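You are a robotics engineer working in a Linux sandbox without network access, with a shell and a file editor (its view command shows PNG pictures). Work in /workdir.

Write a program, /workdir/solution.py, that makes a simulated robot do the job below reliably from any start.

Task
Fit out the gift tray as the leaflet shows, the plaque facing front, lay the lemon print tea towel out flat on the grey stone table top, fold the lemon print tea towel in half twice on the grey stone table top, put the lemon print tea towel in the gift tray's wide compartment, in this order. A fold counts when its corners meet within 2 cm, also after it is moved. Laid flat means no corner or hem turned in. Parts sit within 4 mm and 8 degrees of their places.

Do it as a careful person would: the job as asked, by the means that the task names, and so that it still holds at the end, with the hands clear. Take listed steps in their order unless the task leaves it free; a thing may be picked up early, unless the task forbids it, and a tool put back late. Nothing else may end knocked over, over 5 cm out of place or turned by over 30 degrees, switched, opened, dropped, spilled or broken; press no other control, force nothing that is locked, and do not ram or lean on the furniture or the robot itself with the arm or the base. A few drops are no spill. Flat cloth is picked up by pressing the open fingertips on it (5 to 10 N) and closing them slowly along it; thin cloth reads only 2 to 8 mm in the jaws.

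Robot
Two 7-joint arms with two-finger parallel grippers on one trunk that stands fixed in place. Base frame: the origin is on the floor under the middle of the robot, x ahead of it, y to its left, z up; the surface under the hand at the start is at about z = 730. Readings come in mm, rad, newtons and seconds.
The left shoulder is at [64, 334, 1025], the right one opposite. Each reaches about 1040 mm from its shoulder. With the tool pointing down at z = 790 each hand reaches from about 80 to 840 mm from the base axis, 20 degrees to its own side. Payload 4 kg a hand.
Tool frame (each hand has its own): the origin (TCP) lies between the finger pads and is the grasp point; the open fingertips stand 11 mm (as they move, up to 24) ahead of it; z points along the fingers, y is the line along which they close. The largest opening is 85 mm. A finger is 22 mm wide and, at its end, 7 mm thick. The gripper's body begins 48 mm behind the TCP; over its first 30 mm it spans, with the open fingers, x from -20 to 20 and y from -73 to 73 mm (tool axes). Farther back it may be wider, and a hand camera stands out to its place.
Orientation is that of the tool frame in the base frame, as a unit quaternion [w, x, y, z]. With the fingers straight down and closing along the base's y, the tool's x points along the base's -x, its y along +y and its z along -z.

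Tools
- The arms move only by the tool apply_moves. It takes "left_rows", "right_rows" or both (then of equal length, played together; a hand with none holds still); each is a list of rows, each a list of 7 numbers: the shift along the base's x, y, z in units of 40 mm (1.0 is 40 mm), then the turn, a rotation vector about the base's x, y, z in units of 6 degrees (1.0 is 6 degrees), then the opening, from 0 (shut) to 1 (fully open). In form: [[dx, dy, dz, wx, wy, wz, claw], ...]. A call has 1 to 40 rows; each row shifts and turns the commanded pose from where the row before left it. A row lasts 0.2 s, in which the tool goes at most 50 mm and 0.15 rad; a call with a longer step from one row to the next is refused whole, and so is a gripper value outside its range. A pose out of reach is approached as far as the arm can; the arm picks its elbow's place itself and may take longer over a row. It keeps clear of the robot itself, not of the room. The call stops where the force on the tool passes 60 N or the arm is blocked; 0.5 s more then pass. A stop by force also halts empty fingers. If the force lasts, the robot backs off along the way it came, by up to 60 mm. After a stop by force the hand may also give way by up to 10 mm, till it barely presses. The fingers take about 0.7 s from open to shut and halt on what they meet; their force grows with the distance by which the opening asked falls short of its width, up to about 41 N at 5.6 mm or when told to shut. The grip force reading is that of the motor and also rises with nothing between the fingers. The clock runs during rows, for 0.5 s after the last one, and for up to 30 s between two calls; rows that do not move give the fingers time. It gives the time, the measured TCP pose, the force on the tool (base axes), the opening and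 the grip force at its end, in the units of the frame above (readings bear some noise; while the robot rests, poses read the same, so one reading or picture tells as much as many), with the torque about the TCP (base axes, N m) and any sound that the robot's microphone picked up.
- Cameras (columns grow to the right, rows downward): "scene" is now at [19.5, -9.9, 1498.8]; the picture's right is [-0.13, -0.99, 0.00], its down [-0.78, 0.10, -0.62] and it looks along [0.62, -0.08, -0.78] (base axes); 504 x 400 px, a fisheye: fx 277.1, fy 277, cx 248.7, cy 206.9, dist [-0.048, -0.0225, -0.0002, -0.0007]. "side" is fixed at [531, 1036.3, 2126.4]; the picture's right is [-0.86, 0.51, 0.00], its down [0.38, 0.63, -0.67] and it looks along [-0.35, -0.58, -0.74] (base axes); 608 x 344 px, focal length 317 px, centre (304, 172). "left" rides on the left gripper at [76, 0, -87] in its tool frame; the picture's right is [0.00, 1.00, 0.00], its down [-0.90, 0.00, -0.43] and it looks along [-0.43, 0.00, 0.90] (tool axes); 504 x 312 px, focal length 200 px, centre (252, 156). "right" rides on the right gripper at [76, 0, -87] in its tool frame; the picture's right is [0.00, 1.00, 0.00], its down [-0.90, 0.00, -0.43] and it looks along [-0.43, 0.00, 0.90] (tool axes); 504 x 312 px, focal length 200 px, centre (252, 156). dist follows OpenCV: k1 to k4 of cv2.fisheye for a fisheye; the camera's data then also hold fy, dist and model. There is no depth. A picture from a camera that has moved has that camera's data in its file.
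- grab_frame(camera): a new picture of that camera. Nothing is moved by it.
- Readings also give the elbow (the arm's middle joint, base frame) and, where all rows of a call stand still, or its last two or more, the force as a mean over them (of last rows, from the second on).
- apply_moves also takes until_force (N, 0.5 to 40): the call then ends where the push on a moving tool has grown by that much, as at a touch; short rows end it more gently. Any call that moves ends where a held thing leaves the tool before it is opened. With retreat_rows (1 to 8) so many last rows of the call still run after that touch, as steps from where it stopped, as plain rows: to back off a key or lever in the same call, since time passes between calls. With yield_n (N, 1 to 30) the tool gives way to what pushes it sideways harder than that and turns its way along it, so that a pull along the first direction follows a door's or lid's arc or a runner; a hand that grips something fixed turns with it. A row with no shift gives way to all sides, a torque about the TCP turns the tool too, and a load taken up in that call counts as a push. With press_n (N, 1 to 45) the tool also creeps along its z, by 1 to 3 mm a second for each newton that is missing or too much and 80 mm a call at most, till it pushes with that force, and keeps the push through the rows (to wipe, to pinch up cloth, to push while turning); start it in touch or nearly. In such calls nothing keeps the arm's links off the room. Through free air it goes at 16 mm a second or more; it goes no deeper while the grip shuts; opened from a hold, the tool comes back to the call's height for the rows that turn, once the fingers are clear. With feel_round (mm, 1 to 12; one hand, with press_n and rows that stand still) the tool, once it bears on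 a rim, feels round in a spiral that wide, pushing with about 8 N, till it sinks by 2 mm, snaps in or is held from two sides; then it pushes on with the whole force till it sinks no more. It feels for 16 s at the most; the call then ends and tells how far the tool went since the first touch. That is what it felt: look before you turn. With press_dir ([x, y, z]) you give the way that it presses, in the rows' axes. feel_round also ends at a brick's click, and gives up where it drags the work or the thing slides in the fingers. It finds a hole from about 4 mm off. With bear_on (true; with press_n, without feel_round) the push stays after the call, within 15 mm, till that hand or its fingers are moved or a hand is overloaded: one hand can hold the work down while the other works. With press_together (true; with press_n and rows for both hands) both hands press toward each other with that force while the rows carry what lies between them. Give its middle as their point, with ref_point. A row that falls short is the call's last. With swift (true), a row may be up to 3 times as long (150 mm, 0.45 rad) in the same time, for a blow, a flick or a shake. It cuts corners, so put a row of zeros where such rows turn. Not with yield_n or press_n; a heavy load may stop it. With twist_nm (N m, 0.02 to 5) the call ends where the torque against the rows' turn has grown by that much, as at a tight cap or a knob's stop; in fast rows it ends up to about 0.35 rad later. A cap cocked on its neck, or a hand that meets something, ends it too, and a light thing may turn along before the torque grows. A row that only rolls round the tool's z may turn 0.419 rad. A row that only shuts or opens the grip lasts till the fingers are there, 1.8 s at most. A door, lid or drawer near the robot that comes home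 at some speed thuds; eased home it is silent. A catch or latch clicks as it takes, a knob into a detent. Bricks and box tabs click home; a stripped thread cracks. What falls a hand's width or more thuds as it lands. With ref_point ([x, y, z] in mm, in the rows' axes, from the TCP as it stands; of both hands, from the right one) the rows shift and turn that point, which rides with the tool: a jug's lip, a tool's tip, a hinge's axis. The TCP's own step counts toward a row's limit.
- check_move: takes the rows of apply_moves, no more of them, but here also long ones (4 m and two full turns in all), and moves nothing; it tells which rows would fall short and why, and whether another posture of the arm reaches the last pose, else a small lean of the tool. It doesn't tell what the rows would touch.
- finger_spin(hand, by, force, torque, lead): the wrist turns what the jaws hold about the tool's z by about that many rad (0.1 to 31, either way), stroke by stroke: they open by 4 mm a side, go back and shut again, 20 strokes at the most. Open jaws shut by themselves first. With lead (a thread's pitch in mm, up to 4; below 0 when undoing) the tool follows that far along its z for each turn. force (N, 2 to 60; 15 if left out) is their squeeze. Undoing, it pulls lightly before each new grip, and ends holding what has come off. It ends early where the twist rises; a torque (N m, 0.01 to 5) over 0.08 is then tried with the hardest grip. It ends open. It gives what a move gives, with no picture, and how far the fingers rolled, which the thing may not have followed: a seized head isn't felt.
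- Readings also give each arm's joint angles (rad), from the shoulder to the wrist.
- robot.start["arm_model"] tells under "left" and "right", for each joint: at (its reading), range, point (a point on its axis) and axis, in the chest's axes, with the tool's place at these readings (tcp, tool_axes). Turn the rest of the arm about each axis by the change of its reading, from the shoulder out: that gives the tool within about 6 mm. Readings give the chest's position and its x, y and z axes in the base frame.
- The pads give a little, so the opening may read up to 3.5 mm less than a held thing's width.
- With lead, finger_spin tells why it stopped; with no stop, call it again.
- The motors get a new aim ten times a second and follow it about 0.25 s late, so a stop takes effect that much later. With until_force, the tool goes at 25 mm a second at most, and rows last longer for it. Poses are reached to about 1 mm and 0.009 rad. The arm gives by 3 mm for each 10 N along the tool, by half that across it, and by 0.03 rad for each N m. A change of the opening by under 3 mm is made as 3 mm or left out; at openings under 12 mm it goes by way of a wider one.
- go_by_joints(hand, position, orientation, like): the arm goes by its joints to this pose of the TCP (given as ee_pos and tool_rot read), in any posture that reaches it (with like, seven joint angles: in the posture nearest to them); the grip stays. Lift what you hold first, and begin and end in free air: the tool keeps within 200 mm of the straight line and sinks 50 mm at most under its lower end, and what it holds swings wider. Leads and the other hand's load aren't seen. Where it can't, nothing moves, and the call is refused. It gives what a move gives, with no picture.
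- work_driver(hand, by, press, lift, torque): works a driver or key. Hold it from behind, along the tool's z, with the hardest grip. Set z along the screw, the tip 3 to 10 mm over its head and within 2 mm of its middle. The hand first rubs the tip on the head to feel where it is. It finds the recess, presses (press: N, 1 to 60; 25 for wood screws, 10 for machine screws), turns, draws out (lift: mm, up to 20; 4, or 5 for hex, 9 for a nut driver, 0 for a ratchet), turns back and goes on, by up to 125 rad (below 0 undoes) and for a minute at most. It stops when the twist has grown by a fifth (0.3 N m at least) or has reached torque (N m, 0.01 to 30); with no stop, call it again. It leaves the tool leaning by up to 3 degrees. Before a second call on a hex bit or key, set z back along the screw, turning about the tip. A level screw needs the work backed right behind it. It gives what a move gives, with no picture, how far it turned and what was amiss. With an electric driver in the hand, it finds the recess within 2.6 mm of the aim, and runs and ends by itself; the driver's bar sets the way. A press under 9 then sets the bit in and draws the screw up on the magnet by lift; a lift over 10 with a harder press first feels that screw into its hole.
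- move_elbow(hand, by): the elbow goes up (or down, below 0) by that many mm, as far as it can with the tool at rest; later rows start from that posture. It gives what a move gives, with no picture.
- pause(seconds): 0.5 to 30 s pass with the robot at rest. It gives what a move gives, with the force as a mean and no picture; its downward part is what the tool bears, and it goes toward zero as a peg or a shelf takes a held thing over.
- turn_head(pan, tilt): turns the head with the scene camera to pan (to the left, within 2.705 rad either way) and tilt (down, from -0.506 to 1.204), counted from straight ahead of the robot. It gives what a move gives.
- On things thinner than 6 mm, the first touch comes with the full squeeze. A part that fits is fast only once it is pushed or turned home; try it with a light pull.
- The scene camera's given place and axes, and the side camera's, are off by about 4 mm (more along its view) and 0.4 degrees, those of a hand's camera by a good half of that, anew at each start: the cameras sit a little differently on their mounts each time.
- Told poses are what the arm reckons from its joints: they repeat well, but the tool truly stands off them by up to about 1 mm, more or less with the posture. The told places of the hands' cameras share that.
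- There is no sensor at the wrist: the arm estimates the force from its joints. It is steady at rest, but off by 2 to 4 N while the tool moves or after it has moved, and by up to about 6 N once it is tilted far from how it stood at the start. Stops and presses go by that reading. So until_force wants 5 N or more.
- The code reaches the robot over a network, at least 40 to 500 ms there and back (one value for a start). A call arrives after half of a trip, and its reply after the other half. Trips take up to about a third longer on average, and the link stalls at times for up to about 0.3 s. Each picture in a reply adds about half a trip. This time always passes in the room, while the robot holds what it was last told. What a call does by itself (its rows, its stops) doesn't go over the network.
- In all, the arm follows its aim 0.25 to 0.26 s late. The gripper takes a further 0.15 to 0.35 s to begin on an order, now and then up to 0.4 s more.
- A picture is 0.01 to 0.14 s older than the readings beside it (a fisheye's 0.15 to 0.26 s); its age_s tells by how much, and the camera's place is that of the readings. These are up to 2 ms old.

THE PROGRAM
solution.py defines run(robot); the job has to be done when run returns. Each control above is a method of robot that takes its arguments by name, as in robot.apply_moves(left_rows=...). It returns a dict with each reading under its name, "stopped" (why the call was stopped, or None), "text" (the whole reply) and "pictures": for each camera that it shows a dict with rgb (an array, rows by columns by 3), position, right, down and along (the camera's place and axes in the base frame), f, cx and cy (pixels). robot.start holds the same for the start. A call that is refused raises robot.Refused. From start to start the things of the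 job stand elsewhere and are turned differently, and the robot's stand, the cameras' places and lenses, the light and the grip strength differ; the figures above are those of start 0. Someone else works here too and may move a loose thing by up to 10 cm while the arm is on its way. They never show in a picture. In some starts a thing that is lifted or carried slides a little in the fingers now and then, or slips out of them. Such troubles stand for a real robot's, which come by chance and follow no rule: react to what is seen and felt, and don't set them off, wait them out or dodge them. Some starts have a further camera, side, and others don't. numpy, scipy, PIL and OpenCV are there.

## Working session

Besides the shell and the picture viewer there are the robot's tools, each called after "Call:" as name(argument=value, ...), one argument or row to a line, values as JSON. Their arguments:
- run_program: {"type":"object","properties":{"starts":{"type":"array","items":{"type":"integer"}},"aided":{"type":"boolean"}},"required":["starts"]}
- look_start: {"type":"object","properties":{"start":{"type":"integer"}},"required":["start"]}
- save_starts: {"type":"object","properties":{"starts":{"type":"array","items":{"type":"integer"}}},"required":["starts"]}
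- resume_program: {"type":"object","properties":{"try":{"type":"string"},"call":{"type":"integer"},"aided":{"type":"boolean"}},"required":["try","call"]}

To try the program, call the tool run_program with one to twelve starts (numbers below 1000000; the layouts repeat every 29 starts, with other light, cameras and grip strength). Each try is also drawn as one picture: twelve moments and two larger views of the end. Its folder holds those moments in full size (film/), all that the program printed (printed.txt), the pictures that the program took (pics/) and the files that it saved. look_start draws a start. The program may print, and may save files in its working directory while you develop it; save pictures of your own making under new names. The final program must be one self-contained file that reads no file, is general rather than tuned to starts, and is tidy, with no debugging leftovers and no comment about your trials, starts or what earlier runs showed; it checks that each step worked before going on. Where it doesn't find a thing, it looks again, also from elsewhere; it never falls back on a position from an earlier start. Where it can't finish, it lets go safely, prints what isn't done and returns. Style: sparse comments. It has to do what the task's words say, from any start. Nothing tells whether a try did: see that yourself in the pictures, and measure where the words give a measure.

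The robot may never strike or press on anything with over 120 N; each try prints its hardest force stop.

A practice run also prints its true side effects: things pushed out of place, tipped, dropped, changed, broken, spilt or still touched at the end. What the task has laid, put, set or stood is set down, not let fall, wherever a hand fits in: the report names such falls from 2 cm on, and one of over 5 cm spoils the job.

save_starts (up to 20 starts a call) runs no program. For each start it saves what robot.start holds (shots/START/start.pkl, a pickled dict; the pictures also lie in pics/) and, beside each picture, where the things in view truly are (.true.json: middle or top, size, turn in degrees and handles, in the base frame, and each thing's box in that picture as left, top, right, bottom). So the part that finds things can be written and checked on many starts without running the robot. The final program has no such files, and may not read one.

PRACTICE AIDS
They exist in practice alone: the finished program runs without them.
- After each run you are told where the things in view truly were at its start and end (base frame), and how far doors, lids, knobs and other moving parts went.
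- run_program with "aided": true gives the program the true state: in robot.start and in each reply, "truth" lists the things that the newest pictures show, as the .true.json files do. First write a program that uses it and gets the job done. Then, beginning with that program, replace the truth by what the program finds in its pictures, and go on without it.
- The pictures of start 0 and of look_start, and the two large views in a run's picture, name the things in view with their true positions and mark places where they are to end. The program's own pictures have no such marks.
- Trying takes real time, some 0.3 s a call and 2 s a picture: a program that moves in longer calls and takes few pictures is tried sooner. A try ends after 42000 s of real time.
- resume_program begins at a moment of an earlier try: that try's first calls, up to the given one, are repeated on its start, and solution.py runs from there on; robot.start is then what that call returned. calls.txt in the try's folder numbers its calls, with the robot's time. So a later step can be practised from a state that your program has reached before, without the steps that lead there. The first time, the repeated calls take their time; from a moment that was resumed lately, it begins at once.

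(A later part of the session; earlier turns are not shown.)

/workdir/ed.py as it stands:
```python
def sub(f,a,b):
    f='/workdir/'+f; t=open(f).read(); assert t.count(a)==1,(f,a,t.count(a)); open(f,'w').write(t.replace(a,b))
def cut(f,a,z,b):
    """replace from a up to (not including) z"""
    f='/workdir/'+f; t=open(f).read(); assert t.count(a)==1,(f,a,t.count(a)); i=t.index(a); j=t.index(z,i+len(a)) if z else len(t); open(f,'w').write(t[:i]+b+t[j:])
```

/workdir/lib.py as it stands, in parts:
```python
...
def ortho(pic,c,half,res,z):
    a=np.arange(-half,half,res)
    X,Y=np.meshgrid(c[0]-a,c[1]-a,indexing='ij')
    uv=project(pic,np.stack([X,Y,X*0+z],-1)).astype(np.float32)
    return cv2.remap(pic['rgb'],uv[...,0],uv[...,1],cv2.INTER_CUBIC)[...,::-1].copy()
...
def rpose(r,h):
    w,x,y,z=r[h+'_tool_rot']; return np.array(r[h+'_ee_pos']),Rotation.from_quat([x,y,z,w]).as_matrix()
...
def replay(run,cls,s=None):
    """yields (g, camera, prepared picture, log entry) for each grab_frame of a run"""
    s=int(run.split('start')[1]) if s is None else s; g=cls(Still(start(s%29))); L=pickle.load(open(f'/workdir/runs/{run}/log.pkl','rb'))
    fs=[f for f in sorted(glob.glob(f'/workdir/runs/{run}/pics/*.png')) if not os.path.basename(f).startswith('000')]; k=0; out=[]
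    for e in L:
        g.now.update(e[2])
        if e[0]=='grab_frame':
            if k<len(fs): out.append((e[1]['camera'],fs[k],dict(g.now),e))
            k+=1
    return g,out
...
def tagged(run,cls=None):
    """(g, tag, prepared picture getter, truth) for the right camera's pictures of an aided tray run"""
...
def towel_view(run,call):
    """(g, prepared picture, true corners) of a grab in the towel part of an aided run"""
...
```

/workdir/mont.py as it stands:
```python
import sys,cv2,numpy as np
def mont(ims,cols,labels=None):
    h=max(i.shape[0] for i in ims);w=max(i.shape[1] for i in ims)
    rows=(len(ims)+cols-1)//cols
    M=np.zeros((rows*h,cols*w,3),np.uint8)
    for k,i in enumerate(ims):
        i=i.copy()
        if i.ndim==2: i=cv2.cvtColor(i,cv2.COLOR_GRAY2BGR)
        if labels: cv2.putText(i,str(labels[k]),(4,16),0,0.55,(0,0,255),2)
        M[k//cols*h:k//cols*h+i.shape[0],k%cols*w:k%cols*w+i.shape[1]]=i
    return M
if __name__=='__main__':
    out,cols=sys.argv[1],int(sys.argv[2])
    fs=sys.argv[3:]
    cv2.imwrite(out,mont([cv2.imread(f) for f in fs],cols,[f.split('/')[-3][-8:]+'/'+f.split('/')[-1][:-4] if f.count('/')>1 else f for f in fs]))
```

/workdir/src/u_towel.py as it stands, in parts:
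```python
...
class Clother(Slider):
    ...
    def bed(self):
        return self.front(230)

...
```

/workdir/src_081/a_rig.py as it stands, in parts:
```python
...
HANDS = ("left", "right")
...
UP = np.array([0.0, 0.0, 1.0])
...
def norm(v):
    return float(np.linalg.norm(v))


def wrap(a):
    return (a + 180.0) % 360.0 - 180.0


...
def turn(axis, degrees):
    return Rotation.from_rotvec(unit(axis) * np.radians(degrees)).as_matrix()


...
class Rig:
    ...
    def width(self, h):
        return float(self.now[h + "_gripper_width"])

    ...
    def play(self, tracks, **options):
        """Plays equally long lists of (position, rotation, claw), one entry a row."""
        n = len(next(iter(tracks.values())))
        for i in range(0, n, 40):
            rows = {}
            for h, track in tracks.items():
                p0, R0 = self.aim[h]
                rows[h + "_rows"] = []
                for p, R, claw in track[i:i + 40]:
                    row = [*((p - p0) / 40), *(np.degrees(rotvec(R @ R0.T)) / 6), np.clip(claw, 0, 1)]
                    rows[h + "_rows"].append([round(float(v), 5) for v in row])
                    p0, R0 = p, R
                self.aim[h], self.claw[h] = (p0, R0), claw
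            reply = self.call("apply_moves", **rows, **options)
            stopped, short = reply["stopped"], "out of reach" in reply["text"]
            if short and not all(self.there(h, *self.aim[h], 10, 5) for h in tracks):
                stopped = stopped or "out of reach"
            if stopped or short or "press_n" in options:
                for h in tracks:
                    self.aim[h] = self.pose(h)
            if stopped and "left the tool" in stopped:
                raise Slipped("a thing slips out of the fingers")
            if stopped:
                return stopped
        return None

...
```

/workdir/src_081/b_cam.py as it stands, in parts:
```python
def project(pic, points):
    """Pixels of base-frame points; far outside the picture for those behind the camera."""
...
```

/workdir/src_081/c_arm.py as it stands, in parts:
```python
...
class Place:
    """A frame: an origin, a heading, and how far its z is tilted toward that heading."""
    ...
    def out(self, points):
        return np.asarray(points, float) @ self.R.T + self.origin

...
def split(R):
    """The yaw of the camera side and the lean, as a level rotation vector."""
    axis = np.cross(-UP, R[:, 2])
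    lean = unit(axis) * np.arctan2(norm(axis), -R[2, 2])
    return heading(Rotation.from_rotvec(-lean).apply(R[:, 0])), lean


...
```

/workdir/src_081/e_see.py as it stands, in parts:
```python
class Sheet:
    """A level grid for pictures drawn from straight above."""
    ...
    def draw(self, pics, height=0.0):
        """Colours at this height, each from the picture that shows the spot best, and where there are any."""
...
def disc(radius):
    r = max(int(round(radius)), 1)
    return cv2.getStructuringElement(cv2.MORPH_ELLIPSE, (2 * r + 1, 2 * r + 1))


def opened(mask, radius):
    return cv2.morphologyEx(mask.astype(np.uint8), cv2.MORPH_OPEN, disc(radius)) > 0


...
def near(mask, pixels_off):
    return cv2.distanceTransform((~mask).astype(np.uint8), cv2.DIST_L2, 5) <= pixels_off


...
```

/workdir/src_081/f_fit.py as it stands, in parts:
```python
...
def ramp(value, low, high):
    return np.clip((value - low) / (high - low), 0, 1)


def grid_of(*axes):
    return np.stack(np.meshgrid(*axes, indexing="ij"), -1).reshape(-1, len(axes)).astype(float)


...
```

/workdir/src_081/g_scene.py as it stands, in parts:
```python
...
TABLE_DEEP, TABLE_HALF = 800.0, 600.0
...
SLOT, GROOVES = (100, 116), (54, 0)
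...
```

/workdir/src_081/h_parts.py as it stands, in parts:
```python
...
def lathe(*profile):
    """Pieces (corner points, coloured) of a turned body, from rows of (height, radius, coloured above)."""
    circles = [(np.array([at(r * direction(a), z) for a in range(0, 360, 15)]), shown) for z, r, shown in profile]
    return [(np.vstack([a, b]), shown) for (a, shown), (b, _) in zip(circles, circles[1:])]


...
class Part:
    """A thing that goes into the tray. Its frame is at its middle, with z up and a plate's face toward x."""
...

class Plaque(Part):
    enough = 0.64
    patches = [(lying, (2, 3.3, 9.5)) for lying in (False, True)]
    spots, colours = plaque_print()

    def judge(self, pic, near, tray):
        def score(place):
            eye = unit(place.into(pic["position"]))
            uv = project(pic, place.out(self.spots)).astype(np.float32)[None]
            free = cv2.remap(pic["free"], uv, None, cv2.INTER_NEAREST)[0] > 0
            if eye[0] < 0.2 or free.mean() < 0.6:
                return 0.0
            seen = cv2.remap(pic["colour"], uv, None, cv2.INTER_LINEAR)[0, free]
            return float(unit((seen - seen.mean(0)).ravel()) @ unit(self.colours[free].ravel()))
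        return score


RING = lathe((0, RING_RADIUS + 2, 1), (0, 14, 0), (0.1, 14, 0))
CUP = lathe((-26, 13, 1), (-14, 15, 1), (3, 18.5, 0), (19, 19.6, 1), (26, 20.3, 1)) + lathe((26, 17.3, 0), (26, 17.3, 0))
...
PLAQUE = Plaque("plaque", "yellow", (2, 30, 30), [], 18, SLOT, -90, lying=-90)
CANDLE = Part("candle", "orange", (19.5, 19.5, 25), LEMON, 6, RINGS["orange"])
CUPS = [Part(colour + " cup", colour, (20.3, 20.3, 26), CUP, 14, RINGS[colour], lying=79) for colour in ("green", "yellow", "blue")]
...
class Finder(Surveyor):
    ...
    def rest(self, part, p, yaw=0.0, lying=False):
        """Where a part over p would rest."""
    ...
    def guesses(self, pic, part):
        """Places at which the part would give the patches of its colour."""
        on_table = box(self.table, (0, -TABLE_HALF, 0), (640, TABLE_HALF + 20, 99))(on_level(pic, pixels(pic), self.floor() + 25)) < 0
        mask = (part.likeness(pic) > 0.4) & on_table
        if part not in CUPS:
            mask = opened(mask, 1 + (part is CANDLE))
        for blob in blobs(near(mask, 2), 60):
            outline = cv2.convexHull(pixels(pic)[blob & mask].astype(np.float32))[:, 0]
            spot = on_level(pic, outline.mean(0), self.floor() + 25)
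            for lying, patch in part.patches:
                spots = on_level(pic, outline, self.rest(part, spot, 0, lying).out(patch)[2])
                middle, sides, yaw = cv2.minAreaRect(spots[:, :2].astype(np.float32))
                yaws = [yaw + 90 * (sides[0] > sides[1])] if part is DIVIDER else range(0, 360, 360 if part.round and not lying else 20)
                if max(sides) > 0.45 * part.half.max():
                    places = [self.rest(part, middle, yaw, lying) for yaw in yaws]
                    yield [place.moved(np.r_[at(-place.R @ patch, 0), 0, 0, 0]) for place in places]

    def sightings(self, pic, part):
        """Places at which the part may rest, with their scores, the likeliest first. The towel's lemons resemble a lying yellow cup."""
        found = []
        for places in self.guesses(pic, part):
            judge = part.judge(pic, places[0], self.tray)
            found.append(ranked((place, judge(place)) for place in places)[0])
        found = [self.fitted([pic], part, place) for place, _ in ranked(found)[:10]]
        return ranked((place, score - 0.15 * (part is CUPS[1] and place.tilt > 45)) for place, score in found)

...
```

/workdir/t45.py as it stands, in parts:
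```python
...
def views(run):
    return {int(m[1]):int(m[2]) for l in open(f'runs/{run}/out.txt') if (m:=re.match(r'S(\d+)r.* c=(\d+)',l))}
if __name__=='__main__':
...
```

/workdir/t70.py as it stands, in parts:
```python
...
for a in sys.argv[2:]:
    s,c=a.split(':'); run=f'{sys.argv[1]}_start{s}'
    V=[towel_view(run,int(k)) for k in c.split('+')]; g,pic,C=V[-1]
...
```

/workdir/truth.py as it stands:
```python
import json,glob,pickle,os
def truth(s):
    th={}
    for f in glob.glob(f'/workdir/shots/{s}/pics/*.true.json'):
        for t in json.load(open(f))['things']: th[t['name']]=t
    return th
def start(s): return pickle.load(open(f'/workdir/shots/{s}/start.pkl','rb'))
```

View /workdir/v/b.png

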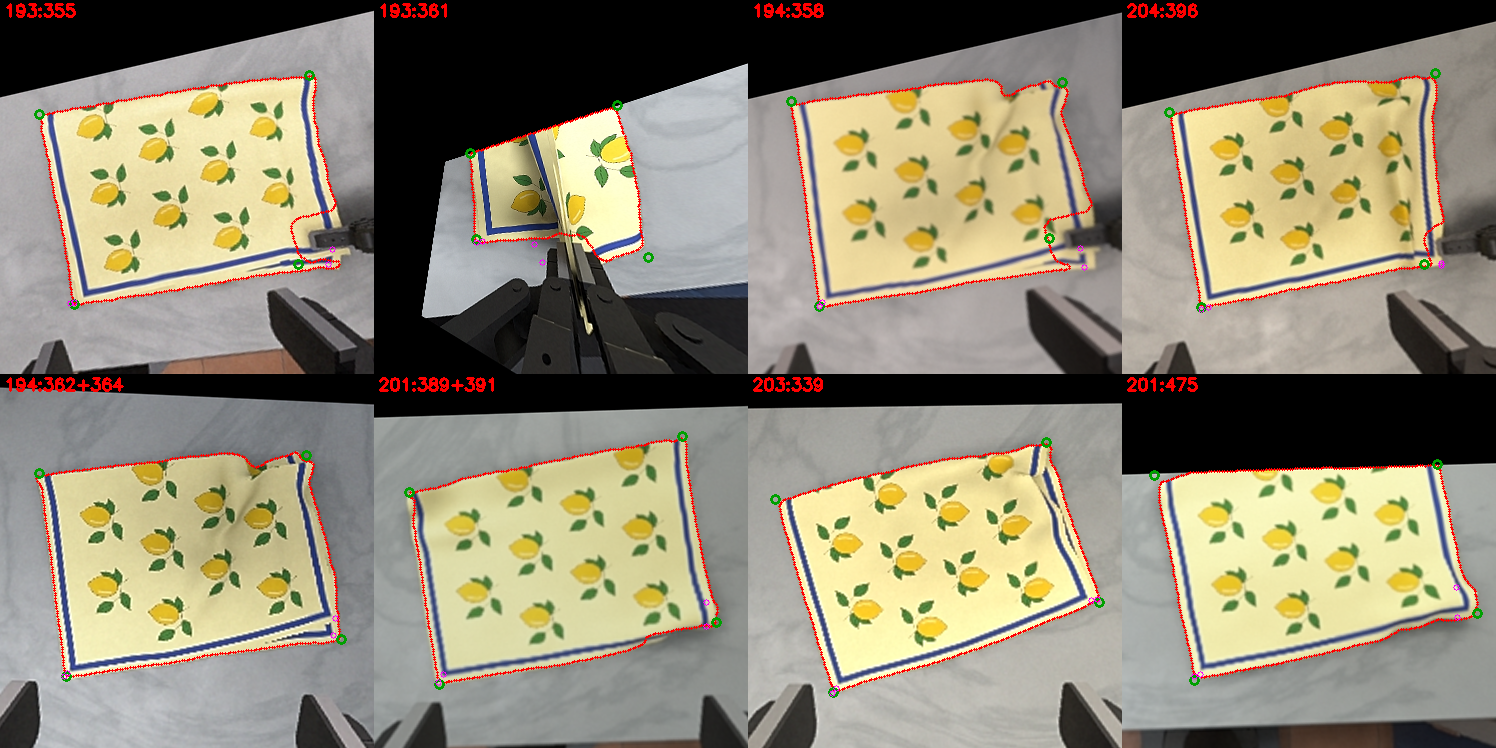

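```bash
cd /workdir && cat > t71.py <<'E'
"""t71.py RUN cols start:firstS-lastS ...: top views at the spread steps"""
from lib import *
import re
ims=[];labs=[]
for a in sys.argv[3:]:
    s,r=a.split(':'); lo,hi=map(int,r.split('-')); run=f'{sys.argv[1]}_start{s}'; Lg=pickle.load(open(f'runs/{run}/log.pkl','rb'))
    for l in open(f'runs/{run}/out.txt'):
        m=re.match(r'S(\d+)r .* c=(\d+)',l)
        if m and lo<=int(m[1])<=hi:
            c=int(m[2]); G=[i+1 for i,e in enumerate(Lg[:c]) if e[0]=='grab_frame']; k=G[-1]
            while len(G)>1 and k-G[-2]<=3 : G.pop(); k=G[-1]
            g,pic,C=towel_view(run,k); mid=g.bed.origin; half=290;res=2.3
            im=ortho(pic,mid,half,res,733); px=lambda p:(int((mid[1]-p[1]+half)/res),int((mid[0]-p[0]+half)/res))
            if C is not None:
                for p in C: cv2.circle(im,px(p),3,(255,0,255),1)
            for e in Lg[c:c+45]:
                if e[0]=='apply_moves' and 'press_n' in e[1]:
                    for h in HANDS:
                        if h+'_rows' in e[1]: cv2.circle(im,px(rpose(e[2],h)[0]),4,(0,0,255),-1); cv2.putText(im,'%.1f'%e[2][h+'_gripper_width'],px(rpose(e[2],h)[0]),0,.4,(0,0,0),1)
                    break
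            ims.append(im[25:-20]);labs.append(f'{s} S{m[1]}')
cv2.imwrite('v/b.png',mont(ims,int(sys.argv[2]),labs))
E
python3 t71.py 082 6 194:12-21 203:10-17 200:1-15 193:11-13; grep -n "out of reach" runs/082_start202/out.txt | cut -c1-170; python3 - <<'E'
import pickle,numpy as np
L=pickle.load(open('/workdir/runs/082_start202/log.pkl','rb'))
for i in list(range(396,408))+list(range(432,443)):
    n,a,r,_=L[i]
    if 'left_joint angles' in r and n!='grab_frame': print(i+1,n[:4],''.join(k[0]+str(len(v)) for k,v in a.items() if 'rows' in k),np.round(r['left_joint angles'],1).tolist(),np.round(r['left_ee_pos']).astype(int).tolist())
E
```

```text
63:  ! 406 ['left hand out of reach, approached as far as the arm can: row 28 (row 28: joint 1 at its end (1 is at the shoulder); short by 14.0']
64:   PD the arms do not get through with the towel: out of reach
65:  ! 411 ['left hand out of reach, approached as far as the arm can: row 6 (row 6: joint 1 at its end (1 is at the shoulder); short by 10.0 m']
66:  ! 412 ['left hand out of reach, approached as far as the arm can: row 1 (row 1: joint 1 at its end (1 is at the shoulder); short by 7.0 mm']
67:  ! 414 ['left hand out of reach, approached as far as the arm can: row 1 (row 1: joint 1 at its end (1 is at the shoulder); short by 5.0 mm']
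72:  ! 439 ["left hand out of reach, approached as far as the arm can: row 26 (row 26: the arm would meet the robot's body; short by 15.0 mm an"]
73:   PD the arms do not get through with the towel: out of reach
74:  ! 440 ["left hand out of reach, approached as far as the arm can: row 2 (row 2: the arm would meet the robot's body; short by 6.0 mm and 0"]
75:  ! 442 ["left hand out of reach, approached as far as the arm can: row 4 (row 4: the arm would meet the robot's body; short by 12.0 mm and "]
76:  ! 444 ['left hand out of reach, approached as far as the arm can: row 13 (row 13: joint 6, 7 at its end (1 is at the shoulder); short by 8']
77:  ! 447 ['left hand out of reach, approached as far as the arm can: row 2 (row 2: joint 6, 7 at its end (1 is at the shoulder); short by 5.0']
82:  ! 477 ['left hand out of reach, approached as far as the arm can: row 21 (row 21: the arm would meet the other arm; short by 7.0 mm and 0.']
83:   PD the arms do not get through with the towel: out of reach
84:  ! 478 ['left hand out of reach, approached as far as the arm can: row 1 (row 1: the arm would meet the other arm; short by 2.0 mm and 0.10']
85:  ! 480 ['left hand out of reach, approached as far as the arm can: row 3 (row 3: the arm would meet the other arm; short by 6.0 mm and 0.0 ']
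397 move  [0.1, 0.5, -0.3, 2.0, 0.2, 0.7, 0.1] [410, 193, 858]
398 move  [0.1, 0.5, -0.3, 2.0, 0.2, 0.7, 0.1] [410, 193, 858]
399 appl r5l5 [0.4, 0.7, -0.3, 1.9, 0.3, 0.6, -0.2] [409, 84, 776]
400 appl r1 [0.4, 0.7, -0.3, 1.9, 0.3, 0.6, -0.2] [409, 84, 776]
401 appl l1 [0.4, 0.7, -0.2, 1.9, 0.3, 0.5, -0.2] [410, 84, 753]
402 appl r15l15 [0.5, 0.7, -0.2, 1.9, 0.3, 0.5, -0.2] [412, 82, 756]
403 appl l14r14 [0.4, 0.3, -0.4, 1.1, 0.1, 1.8, 0.0] [410, 84, 1175]
404 appl l1r1 [0.4, 0.3, -0.4, 1.1, 0.1, 1.8, 0.0] [406, 87, 1175]
405 appl l40r40 [0.9, -0.3, 0.9, 2.1, 0.1, 0.3, 3.1] [546, 349, 1165]
406 appl l40r40 [3.1, -1.2, 1.6, 1.3, 1.2, 1.7, 2.0] [552, 56, 921]
407 appl r6 [3.1, -1.2, 1.6, 1.3, 1.2, 1.7, 2.0] [550, 55, 920]
408 appl r2 [3.1, -1.2, 1.6, 1.3, 1.2, 1.7, 2.0] [552, 55, 921]
433 appl r5l5 [0.1, 0.8, 0.1, 1.7, -0.1, 0.7, -0.2] [553, 279, 781]
434 appl r1 [0.1, 0.8, 0.1, 1.7, -0.1, 0.7, -0.2] [553, 280, 782]
435 appl l1 [0.1, 0.8, 0.1, 1.7, -0.1, 0.6, -0.2] [554, 279, 753]
436 appl r15l15 [0.1, 0.8, 0.1, 1.7, -0.1, 0.6, -0.2] [554, 279, 756]
437 appl l14r14 [-0.1, 0.4, -0.0, 1.0, -0.3, 1.7, -0.1] [550, 287, 1173]
438 appl l40r40 [-0.1, -0.2, 0.2, 1.6, 0.0, 1.7, -2.8] [284, 407, 1173]
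439 appl l34r34 [-1.5, -1.6, -1.0, 2.0, -1.4, 2.1, -2.8] [273, 7, 840]
440 appl l3r3 [-1.5, -1.7, -1.1, 2.0, -1.5, 2.0, -2.8] [273, 7, 805]
441 appl l2r2 [-1.5, -1.7, -1.1, 2.0, -1.5, 2.0, -2.8] [273, 7, 805]
442 appl l4r4 [-1.5, -1.5, -1.0, 1.9, -1.3, 2.0, -2.8] [273, 6, 882]
443 appl l3r3 [-1.5, -1.3, -1.2, 2.2, -1.1, 1.7, -2.4] [272, 116, 864]Traceback (most recent call last):
  File "/workdir/t71.py", line 12, in <module>
    g,pic,C=towel_view(run,k); mid=g.bed.origin; half=290;res=2.3
            ~~~~~~~~~~^^^^^^^
  File "/workdir/lib.py", line 53, in towel_view
    e=Lg[call-1]; S=e[2]['state']; g.set_table(Place(*S['table'])); g.set_tray(Place(*S['tray'])); g.set_board(Place(*S['board'])); g.leaflet=Place(*S['leaflet'])
                    ~~~~^^^^^^^^^
KeyError: 'state'
```

View /workdir/v/b.png

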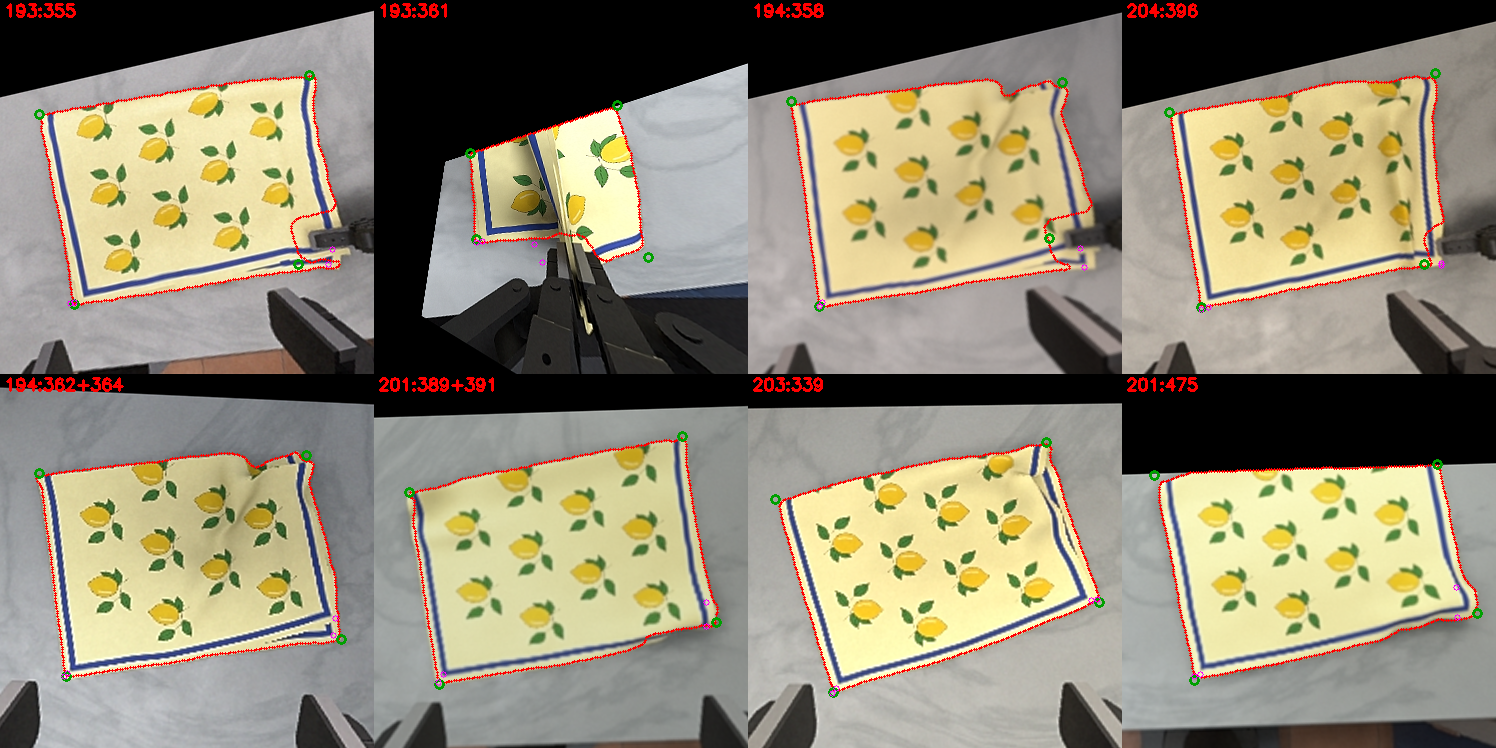

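```bash
cd /workdir && sed -i "s/S=e\[2\]\['state'\]; g.set_table/S=next(x[2]['state'] for x in Lg[call-1:] if 'state' in x[2]); g.set_table/" lib.py && python3 t71.py 082 6 194:12-21 203:10-17 200:1-15 193:11-13; sed -n '/^class Arm/,$p' src/c_arm.py | sed -n 1,110p
```

```text
class Arm:
    """What one arm can reach with its elbow up."""

    def __init__(self, hand, start):
        self.hand, self.model, self.chest = hand, start["arm_model"][hand], np.array(start["chest position"])
        self.shoulder = self.chest + at(self.model["point"][0], self.model["point"][1][2])

    def pose(self, joints):
        p, R = np.array(self.model["tcp"]), np.array(self.model["tool_axes"]).T
        for change, point, axis in list(zip(joints - self.model["at"], self.model["point"], self.model["axis"]))[::-1]:
            T = turn(axis, np.degrees(change))
            p, R = point + T @ (p - point), T @ R
        return self.chest + p, R

    def azimuth(self, p):
        return heading(p - self.shoulder)

    def elbow(self, wrist):
        line = wrist - self.shoulder
        d = np.clip(np.linalg.norm(line, axis=-1, keepdims=True), 120, UPPER_ARM + FOREARM - 0.1)
        along = (d * d + UPPER_ARM ** 2 - FOREARM ** 2) / (2 * d)
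        line = unit(line)
        return self.shoulder + along * line + np.sqrt(UPPER_ARM ** 2 - along ** 2) * unit(UP - line * line[..., 2:])

    def strain(self, p, R):
        """0 for an easy pose; from 1 on, a joint is too near its end. Takes arrays of poses too."""
        angle = lambda a, b: np.degrees(np.arccos(np.clip((a * b).sum(-1), -1, 1)))
        wrist = p - HAND_LENGTH * R[..., 2]
        out = wrist - self.shoulder
        fore, side = unit(wrist - self.elbow(wrist)), unit(np.cross(UP, out))
        hinge = unit(np.cross(fore, R[..., 2]) + 0.1 * side)
        hinge = hinge * np.where((hinge * side).sum(-1, keepdims=True) > 0, 1, -1)
        d, radius = np.linalg.norm(out, axis=-1), np.linalg.norm(out[..., :2], axis=-1)
        inward = -SIDE[self.hand] * np.degrees(np.arctan2(out[..., 1], out[..., 0]))
        return np.max([0 * d, (d - 685) / 35, (315 - d) / 45, (220 - radius) / 70, (inward - 68) / 14, (angle(fore, R[..., 2]) - 95) / 14,
                       (angle(-hinge, R[..., 1]) - 135) / 28, (angle(hinge, side) - 55) / 35], axis=0)

    def balls(self, p, R, opening):
        hand = hand_balls(opening)
        wrist = p - HAND_LENGTH * R[:, 2]
        elbow = self.elbow(wrist)
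        links = np.vstack([np.linspace(wrist, elbow, 6)[1:], np.linspace(elbow, self.shoulder, 7)[1:]])
        return np.vstack([hand[:, :3] @ R.T + p, links]), np.r_[hand[:, 3], np.full(len(links), 55.0)]

    def eased(self, point, R, ahead=0.0, axis=None, most=76):
        """The pose that puts a point this far ahead of the TCP in its place, leant from R no more than is needed."""
        axis = direction(self.azimuth(point) - 90) if axis is None else axis
        leans = np.arange(-most, most + 1, 2.0)
        Rs = Rotation.from_rotvec(np.radians(leans)[:, None] * axis).as_matrix() @ R
        ps = point - ahead * Rs[..., 2]
        k = np.argmin(np.maximum(self.strain(ps, Rs), 0.5) + np.abs(leans) / 2000)
        return ps[k], Rs[k]

    def bend(self, p, R):
        """Above 0 where the hand is bent down from the forearm."""
        wrist = p - HAND_LENGTH * R[:, 2]
        return np.cross(unit(wrist - self.elbow(wrist)), R[:, 2]) @ direction(self.azimuth(wrist) + 90)

    def between(self, a, b):
        """Poses between a and b that keep the wrist off the shoulder, and its joints off their ends."""
        ends = []
        for p, R in (a, b):
            wrist = p - HAND_LENGTH * R[:, 2]
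            yaw, lean = split(turn(UP, -self.azimuth(wrist)) @ R)
            ends.append(np.r_[wrist[:2] - self.shoulder[:2], p[2], lean[:2], yaw, min(norm((wrist - self.shoulder)[:2]), 360)])
        poses = self.through(ends)
        if len({self.bend(*pose) > 0 for pose in [a, b] + poses}) > 1:
            upright = np.array([1, 1, 1, 0, 1, 1, 1])
            poses = self.through([ends[0], ends[0] * upright, ends[1] * upright, ends[1]])
        return poses

    def through(self, states):
        """Poses through states of wrist x and y, height, sideways and forward lean, yaw, and least radius of the wrist."""
        poses = []
        for a, b in zip(states, states[1:]):
            n = int(max(norm((b - a)[:3]) / 10, norm((b - a)[3:5]) / 0.03, abs(b - a)[5] / 2)) + 1
            for x, y, z, sideways, forward, yaw, least in np.linspace(a, b, n, endpoint=False):
                R = turn(UP, heading((x, y))) @ joined(yaw, (sideways, forward, 0))
                wrist = self.shoulder + unit((x, y, 0)) * max(np.hypot(x, y), least)
                poses.append((at(wrist + HAND_LENGTH * R[:, 2], z), R))
        return poses[1:]
```

View /workdir/v/b.png

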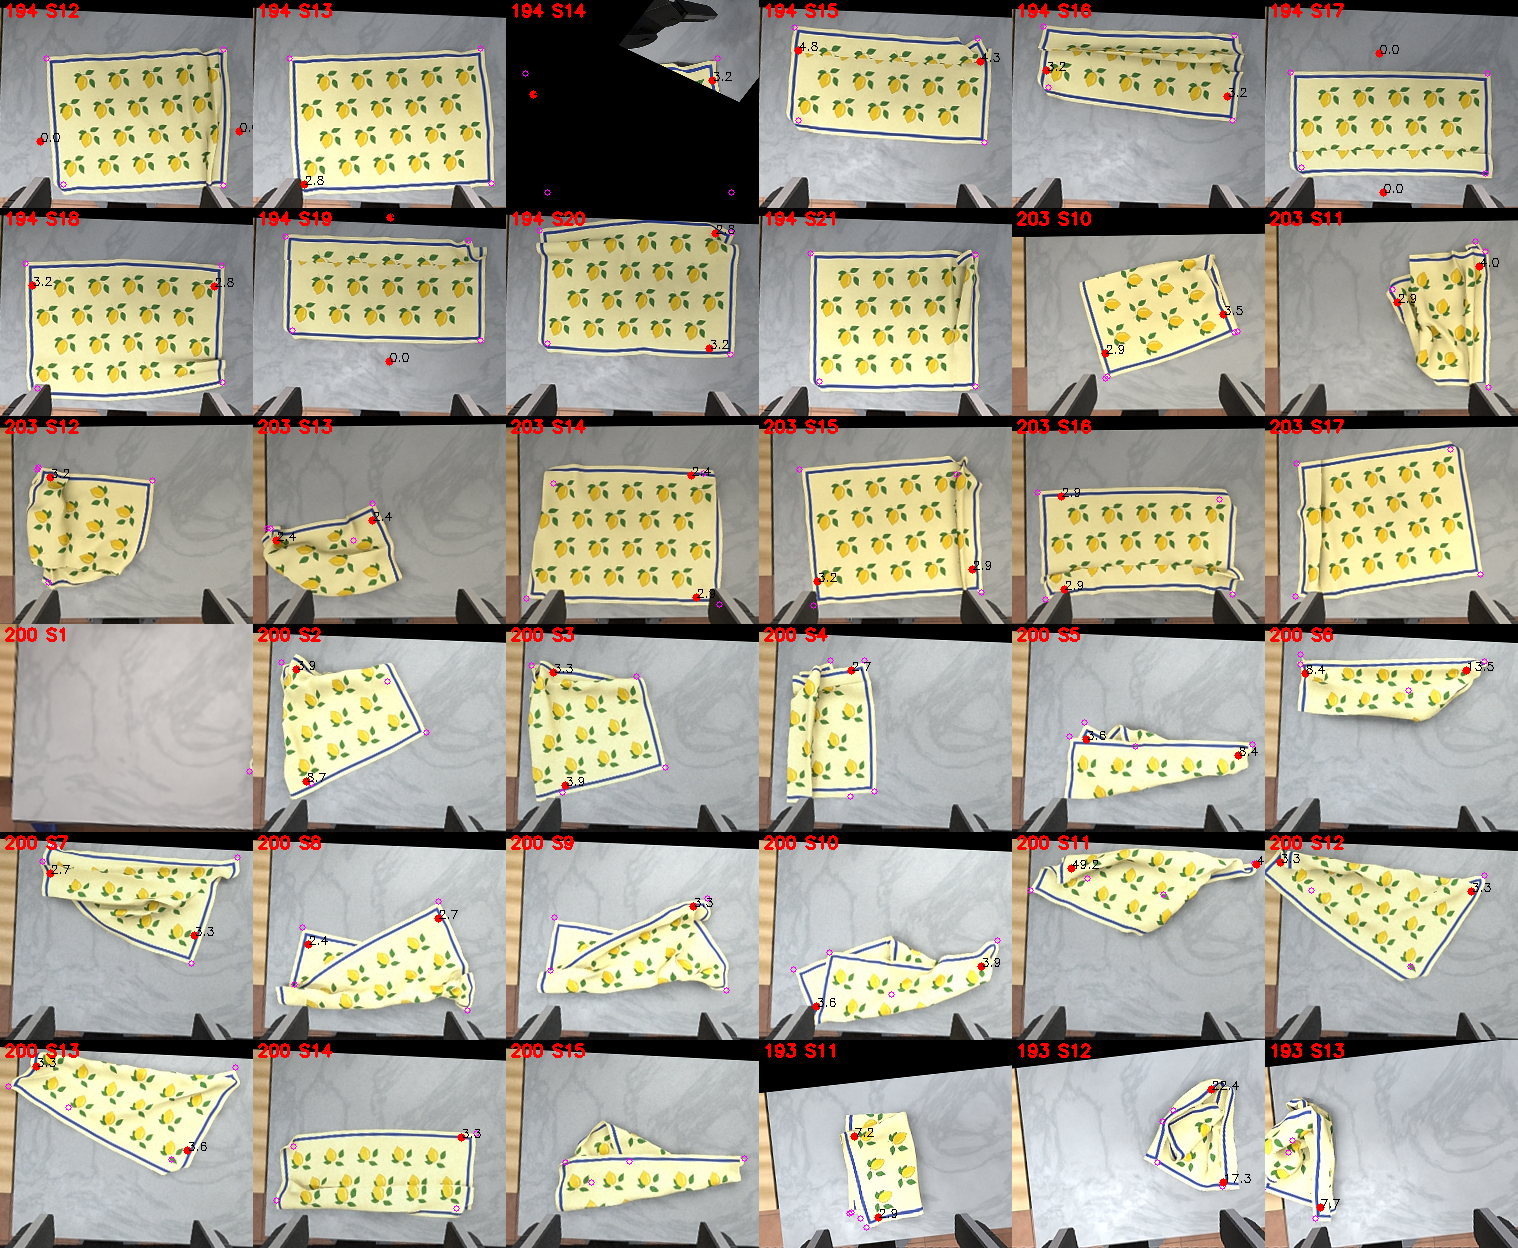

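```bash
cd /workdir && python3 - <<'E'
import glob,re,numpy as np
for f in sorted(glob.glob('runs/0[5-8]*_start*/out.txt')):
    T=open(f).read().split('\n'); out=''
    for i,l in enumerate(T):
        m=re.match(r'\s+traced c=\d+\s+(\[\[.*?\]\]) (\[\[.*?\]\]) (\S+) (\S+)',l)
        if m:
            C=np.array(eval(m[1])); tp=np.array(eval(m[2]))
            if C[:,1].min()>-100: continue
            C=C[np.argsort(C[:,1])[:2]]
            nxt=next((x for x in T[i:] if x.startswith('FOLD')),'')
            g=re.search(r'gap (\S+)',nxt); u=next((x for x in T[i:i+4] if 'unroll' in x),'')
            out+=' |dx%d e%d y%d w%s %s u%s %s'%(abs(C[0,0]-C[1,0]),tp[1,0]-C[:,0].max(),(C[:,1]-tp[1,1]).mean(),m[3],m[4],u.split()[-2] if u else '',nxt[4:5]+':'+g[1] if g else '')
    if out: print(f[5:8],f.split('start')[1][:3],out)
E
grep -h "curl\|crimp" runs/081*/out.txt | head -8
```

```text
071 152  |dx6 e38 y-13 w3.2 2.9 u4.9 2:38
074 181  |dx2 e17 y-18 w7.8 2.5 u3.7 2:30
074 182  |dx1 e22 y-16 w8.3 3.1 u2.1 2:25
074 183  |dx0 e17 y-21 w6.8 2.8 u2.8 2:28 |dx1 e24 y-17 w4.0 2.8 u1.6 2:29
074 185  |dx1 e23 y-21 w6.5 2.4 u12.8 2:12
074 186  |dx2 e20 y-19 w3.9 2.7 u3.3 2:32 |dx11 e2 y-24 w4.8 3.3 u2.7 2:29
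074 187  |dx4 e21 y-19 w6.3 2.7 u2.7 2:19
074 188  |dx7 e8 y-24 w5.0 3.3 u7.3 2:9
074 190  |dx13 e6 y-23 w5.3 3.1 u6.7 2:11
074 191  |dx1 e20 y-19 w4.1 3.1 u6.7 2:13
074 192  |dx14 e4 y-20 w6.3 3.0 u5.5 2:13 |dx1 e21 y-20 w5.5 3.0 u3.3 2:17
080 181  |dx0 e20 y-18 w4.0 2.8 u1.9 2:24 |dx23 e-7 y-12 w3.7 4.0 u3.1 2:31
081 181  |dx1 e17 y-20 w8.1 2.5 u 
082 193  |dx18 e19 y-20 w3.2 2.9 u7.7 2:52
082 194  |dx22 e15 y-19 w3.6 2.8 u 1:[5,20]
082 196  |dx3 e16 y-23 w4.0 3.6 u2.3 2:13
082 201  |dx11 e7 y-25 w3.2 2.9 u3.2 2:10
082 204  |dx2 e19 y2 w3.6 2.5 u1.4 2:44
   curl0 7.2 true [8,-1,8] c=9
   curl3 17.2 true [20,-6,22] c=13
   crimp -> [1,-5,1]
   curl3 10.9 true [12,-7,1] c=25
   curl1 8.5 true [8,-6,1] c=28
   curl2 2.1 true [2,1,1] c=31
```

```bash
cd /workdir && cp -r src src_082 && grep -h "^def \|^class \|^    def " src/a_rig.py src/b_cam.py src/d_motion.py src/e_see.py src/f_fit.py src/s_slide.py | sed 's/self, //; s/^ *def //; s/:$//' | tr '\n' ';'; sed -n '1,/^class Arm/p' src/c_arm.py | grep "^def \|^class " | tr '\n' ';'; cat src/*.py | sed -n '/^class Place/,/^[a-zA-Z]/p;' | head -32; cat src/*.py | sed -n '/^def tool/,/^$/p;/^def tints/,/^$/p;/^def joined/,/^$/p;/    def touch/,/^$/p;/    def travel/,/^$/p;/    def grip/,/^$/p'; cat x30.py; python3 - <<'E'
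from lib import *
for s,name,lo in ((195,'gift plaque',64),(198,'gift plaque',159),(197,'citrus candle',117)):
    Lg=pickle.load(open(f'runs/082_start{s}/log.pkl','rb')); idx=[i+1 for i,e in enumerate(Lg) if e[0]=='grab_frame' and e[1]['camera']=='right']
    for c,(g,tag,get,T) in zip(idx,tagged(f'082_start{s}')):
        if c<lo: continue
        pic=get(); uv=project(pic,np.array(T[name]['centre'],float)).astype(int)
        if 0<uv[0]<504 and 0<uv[1]<312 and pic['free'][uv[1],uv[0]]: print(s,c,uv,pic['rgb'][uv[1],uv[0]],pic['colour'][uv[1],uv[0]].round(2))
E
```

```text
class Trouble(Exception);class Slipped(Trouble);class Lost(Trouble);other(h);unit(v);norm(v);wrap(a);heading(v);direction(yaw);at(p, z);turn(axis, degrees);rotvec(R);tool(yaw, pitch=0.0, roll=0.0);class Rig;__init__(robot);call(name, **args);pos(h);rot(h);pose(h);width(h);force(h);joints(h);play(tracks, **options);move(goals, step=45.0, swing=8.0, **options);go(h, p=None, R=None, claw=None, **options);grip(hands, opening, rows=1, **options);frame(camera);project(pic, points);rays(pic, uv);on_level(pic, uv, z);class Mover(Rig);__init__(robot);floor(self);room(points, only=None);clearance(h, p, R, opening, skip=(), load=None);apart(poses);cost(h, p, R, opening, skip=(), rises=(0,), room=12.0);there(h, p, R, mm=6.0, degrees=3.0);raise_elbow(h, slack=60.0);wake(self);unwind(h, limit=1.6);route(h, p, R, height);dodged(h, p, R);stages(h, way);travel(h, p, R, height=0.0, opening=None, step=45.0);touch(h, p, force=6.0);view_pose(h, target, distance, yaws=None, pitch=15.0);look(h, target, distance, yaws=None, pitch=15.0);park(h, wide=20);class Sheet;__init__(place, low, high, step);index(p);point(index);sample(image, p);glare(colour);draw(pics, height=0.0);pixels(pic);free_of(pic, points, radii);grey_of(rgb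);tints(colour, blur=0.0);disc(radius);opened(mask, radius);closed(mask, radius);near(mask, pixels_off);blobs(mask, least=1);class Seer(Mover);__init__(robot);prepared(camera, pic);frame(camera);sampled(image, uv);ramp(value, low, high);grid_of(*axes);turns(axis, degrees);laid_out(guesses, points);best_of(score, guesses);climb(score, guess, steps, halvings=4);edge(a, b, normal, count);rectangle(middle, half, counts, outward=1);contrast(views, place, probes, reach);score(guesses);falls(pic, image, points, normals, reach);snapped(views, place, probes, reaches);straight(start, goal, point);trailing(start, goal, point);amiss(a, b);class Slider(Fitter);course_cost(name, stops, goal);slide(name, start, goal, handles, courses);shift_board(goal);shift_tray(goal);class Place:;def box(place, low, high):;def easel(place, low, high, lean):;def post(foot, radius, height):;def spheres(middles, radii):;def tip_ahead(opening):;def hand_balls(opening):;def split(R):;def joined(yaw, lean):;class Arm:;class Place:
    """A frame: an origin, a heading, and how far its z is tilted toward that heading."""

    def __init__(self, origin, yaw, tilt=0.0, R=None):
        self.origin = np.array(origin, float)
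        self.R = Rotation.from_euler("ZY", [yaw, tilt], degrees=True).as_matrix() if R is None else R
        self.yaw = float(wrap(heading(self.R[:, 1]) - 90))
        self.tilt = float(np.degrees(np.arccos(np.clip(self.R[2, 2], -1, 1))))

    def inner(self, point, yaw=0.0):
        return Place(self.out(point), self.yaw + yaw)

    def moved(self, change):
        """Shifted along and turned about the base's axes (mm, degrees)."""
        return Place(self.origin + change[:3], 0, R=cv2.Rodrigues(np.radians(change[3:]))[0] @ self.R)

    def out(self, points):
        return np.asarray(points, float) @ self.R.T + self.origin

    def into(self, points):
        return (np.asarray(points, float) - self.origin) @ self.R


def box(place, low, high):
def tool(yaw, pitch=0.0, roll=0.0):
    """Fingers down, camera side toward yaw; pitch swings the fingertips toward the camera side."""
    down = np.diag([1.0, -1.0, -1.0])
    return turn(UP, yaw) @ turn([0, 1, 0], -pitch) @ turn([1, 0, 0], roll) @ down

    def grip(self, hands, opening, rows=1, **options):
        hands = [hands] if isinstance(hands, str) else hands
        return self.play({h: [(*self.aim[h], c) for c in np.linspace(self.claw[h], opening / JAW, rows + 1)[1:]]
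                          for h in hands}, **options)

def joined(yaw, lean):
    return Rotation.from_rotvec(lean).as_matrix() @ tool(yaw)

    def travel(self, h, p, R, height=0.0, opening=None, step=45.0):
        """Goes to a pose by way of the given height."""
        for limit in (1.6, 1.2, 0):
            self.unwind(h, limit)
            claw = self.claw[h] if opening is None else opening / JAW
            way = [(q, S, claw) for q, S in self.route(h, p, R, height)]
            for k, stage in enumerate(self.stages(h, [way[0][:2]] + way[1:])):
                if k:
                    self.raise_elbow(h, 20)
                if self.move({h: stage}, step=step):
                    break
            if self.there(h, p, R):
                return self.raise_elbow(h, 25 if self.room(np.array(self.now[h + "_elbow"]), ["room"]) < 170 else 60)
            self.aim[h] = self.pose(h)
            back = unit(at(self.arm[h].shoulder + [420, 0, 0] - self.pos(h), 0))
            self.go(h, self.pos(h) + 25 * back + [0, 0, 20 if self.pos(h)[2] < 1000 else -20])
            self.raise_elbow(h)
        raise Trouble(f"the {h} hand does not get to {np.round(p)}")

    def touch(self, h, p, force=6.0):
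        """Moves toward p till something is met; tells whether it was."""
        return bool(self.go(h, p, until_force=force))

def tints(colour, blur=0.0):
    """How light, how much more yellow than blue, and how much more red than green."""
    r, g, b = np.moveaxis(cv2.GaussianBlur(colour, (0, 0), blur) if blur else colour, -1, 0)
    light = (r + g + b) / 3
    return light, ((r + g) / 2 - b) / (light + 0.05), (r - g) / (r + g + 0.1)

@guarded
def run(robot):
    g=Y(robot)
    try:
        g.fit_out(); P('FITTED c=%d r=%.0f'%(len(LOG),time.time()-T0)); g.clear_bed(); P('DONE c=%d r=%.0f'%(len(LOG),time.time()-T0))
    except Trouble as e:
        P('TRAY FAILED',e,'c=%d'%len(LOG))
        with suppress(Trouble): g.clear_hands()
195 77 [313  70] [225 182 134] [1.1  0.92 0.69]
195 121 [410  42] [213 173 127] [1.15 0.97 0.72]
195 154 [331 166] [214 172 124] [1.09 0.91 0.67]
198 163 [274  87] [160 128  95] [0.92 0.75 0.55]
198 197 [337 177] [146 112  81] [0.94 0.73 0.52]
198 205 [262 102] [154 122  89] [0.94 0.76 0.54]
198 212 [258 261] [155 121  87] [0.97 0.77 0.54]
197 120 [202 116] [255 231  96] [1.2  1.12 0.49]
197 125 [249 106] [255 215  68] [1.15 1.   0.33]
197 127 [251 104] [255 220  81] [1.14 1.01 0.39]
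197 129 [184 113] [255 233  98] [1.2  1.13 0.5 ]
197 139 [ 46 147] [251 163  53] [1.25 0.83 0.29]
```

```bash
cd /workdir && cat > e1.py <<'E'
from ed import *
f='src/h_parts.py'
sub(f,'''class Plaque(Part):
''','''class Candle(Part):
    def likeness(self, pic):
        """Its top counts too where that is too bright for the camera's red."""
        seen, (r, g, b) = super().likeness(pic), np.moveaxis(pic["rgb"], -1, 0)
        return np.maximum(seen, (r >= 250) & (b < 0.5 * g) & near(opened(seen > 0.7, 1), 12))


class Plaque(Part):
''')
sub(f,'''RING = lathe(''','''class Back(Plaque):
    """The plaque with its plain wooden back taken for the face."""

    enough = 0.66
    profiles = np.array([grid_of((2,), np.arange(-24, 25, 3.2), np.arange(23, 38, 2)) @ turn([1, 0, 0], a) for a in range(0, 360, 90)])

    def scores(self, pic, points):
        """How clearly the colour steps at all four edges, from an even wood colour within."""
        uv = project(pic, points).astype(np.float32).reshape(len(points), -1, 2)
        colour, wood = (cv2.remap(image, uv, None, cv2.INTER_LINEAR).reshape(len(points), 8, 8, 8, -1).mean(2)
                        for image in (pic["colour"], self.likeness(pic)))
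        colour = np.log(colour + 0.05)
        step = np.linalg.norm(colour[:, :, :4].mean(2) - colour[:, :, 4:].mean(2), axis=-1) / 2
        sharp = step / np.sqrt(colour.var(2).sum(-1) + 0.03 ** 2)
        even = ramp(-np.linalg.norm(colour[:, :, 0].std(1), axis=-1), -0.45, -0.2)
        return np.sort(sharp)[:, :5].mean(1) * even * ramp(wood[:, :, :2].mean((1, 2, 3)), 0.2, 0.8)

    def judge(self, pic, near, tray):
        return lambda place: float(self.scores(pic, place.out(self.profiles)[None])[0])


RING = lathe(''')
sub(f,'''CANDLE = Part(''','''BACK = Back("plaque", "wood", (2, 30, 30), [], 18, SLOT, -90, lying=-90)
CANDLE = Candle(''')
sub(f,'''        if part not in CUPS:
            mask = opened(mask, 1 + (part is CANDLE))
''','''        if part not in CUPS:
            mask = opened(mask, 1 + (part is CANDLE))
''')
sub(f,'''    def sightings(self, pic, part):''','''    def squares(self, pic):
        """Places at which the plaque may lie on its face."""
        sheet, found = Sheet(self.table, (0, -TABLE_HALF), (640, TABLE_HALF), 5), []
        wood = likeness(sheet.draw([pic], 8)[0], "wood") > 0.5
        spots = sheet.points[ndimage.binary_erosion(wood, disc(4))] + 6 * UP
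        for yaw in range(0, 90, 9) if len(spots) else ():
            scores = BACK.scores(pic, spots[:, None, None] + Place(0 * UP, yaw, BACK.lying).out(BACK.profiles))
            found.append([self.rest(BACK, spots[scores.argmax()], yaw, True)])
        return found

    def sightings(self, pic, part):''')
sub(f,'for places in self.guesses(pic, part):','for places in self.squares(pic) if part is BACK else self.guesses(pic, part):')
E
python3 e1.py; cat > t72.py <<'E'
from lib import *
import time
for s,name,lo,part in ((195,'gift plaque',5,BACK),(198,'gift plaque',5,BACK),(197,'citrus candle',5,CANDLE),(197,'gift plaque',5,BACK),(199,'gift plaque',5,BACK)):
    Lg=pickle.load(open(f'runs/082_start{s}/log.pkl','rb')); idx=[i+1 for i,e in enumerate(Lg) if e[0]=='grab_frame' and e[1]['camera']=='right']
    print('\n',s,part.name,end=': ')
    for c,(g,tag,get,T) in zip(idx,tagged(f'082_start{s}')):
        if c<lo: continue
        pic=get(); t=time.time(); tr=np.array(T[name]['centre'],float)
        if pic['position'][2]<1080 and part is BACK: continue
        r=g.sightings(pic,part)
        if r and r[0][1]>0.35:
            e=norm(r[0][0].origin-tr); print('c%d %.2f'%(c,r[0][1]),'e%.1f'%e if e<15 else 'X',('y%.0f'%(wrap(4*(r[0][0].yaw-T[name]['yaw']))/4) if e<15 and part is BACK else ''),end='| ')
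print(time.time()-t)
E
python3 t72.py
```

```text
 195 plaque: c9 0.80 X | c13 0.84 X | c53 0.83 X | c77 0.81 X | c100 0.83 X | c102 0.82 X | c121 0.79 X | c132 0.84 X | c142 0.85 X | c144 0.84 X | c154 0.91 e1.9 y0| 
 198 plaque: c7 0.83 X | c11 0.78 X | c47 0.80 X | c87 0.79 X | c97 0.80 X | c111 0.82 X | c120 0.81 X | c122 0.80 X | c163 0.93 e0.8 y0| c179 0.80 X | c181 0.84 X | c197 0.83 X | c205 0.83 X | c208 0.76 X | c210 0.80 X | c212 0.88 e1.8 y3| 
 197 candle: c13 0.98 e1.2 | c20 0.73 X | c24 0.70 X | c29 0.75 X | c34 0.63 X | c36 0.96 e1.6 | c46 0.62 X | c55 0.64 X | c58 0.94 e1.4 | c63 0.44 X | c84 0.67 X | c96 0.58 X | c107 0.62 X | c110 0.97 e1.2 | c112 0.99 e1.2 | c120 0.94 e2.2 | c125 0.87 e2.3 | c127 0.91 e1.8 | c129 0.95 e1.6 | c133 0.48 X | c135 0.46 X | c139 0.98 e10.0 | c141 0.58 X | c146 0.85 X | c151 0.58 X | c154 0.77 X | c161 0.85 X | 
 197 plaque: c9 0.79 X | c13 0.79 X | c58 0.77 X | c110 0.78 X | c120 0.78 X | c129 0.71 X | c131 0.83 X | c133 0.79 X | c135 0.79 X | c137 0.78 X | c139 0.77 X | c141 0.80 X | 
 199 plaque: c7 0.79 X | c12 0.81 X | c40 0.82 X | c50 0.86 X | c60 0.86 X | c70 0.86 X | c80 0.86 X | c90 0.86 X | c100 0.86 X | c110 0.85 X | c120 0.86 X | 0.0032150745391845703
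```

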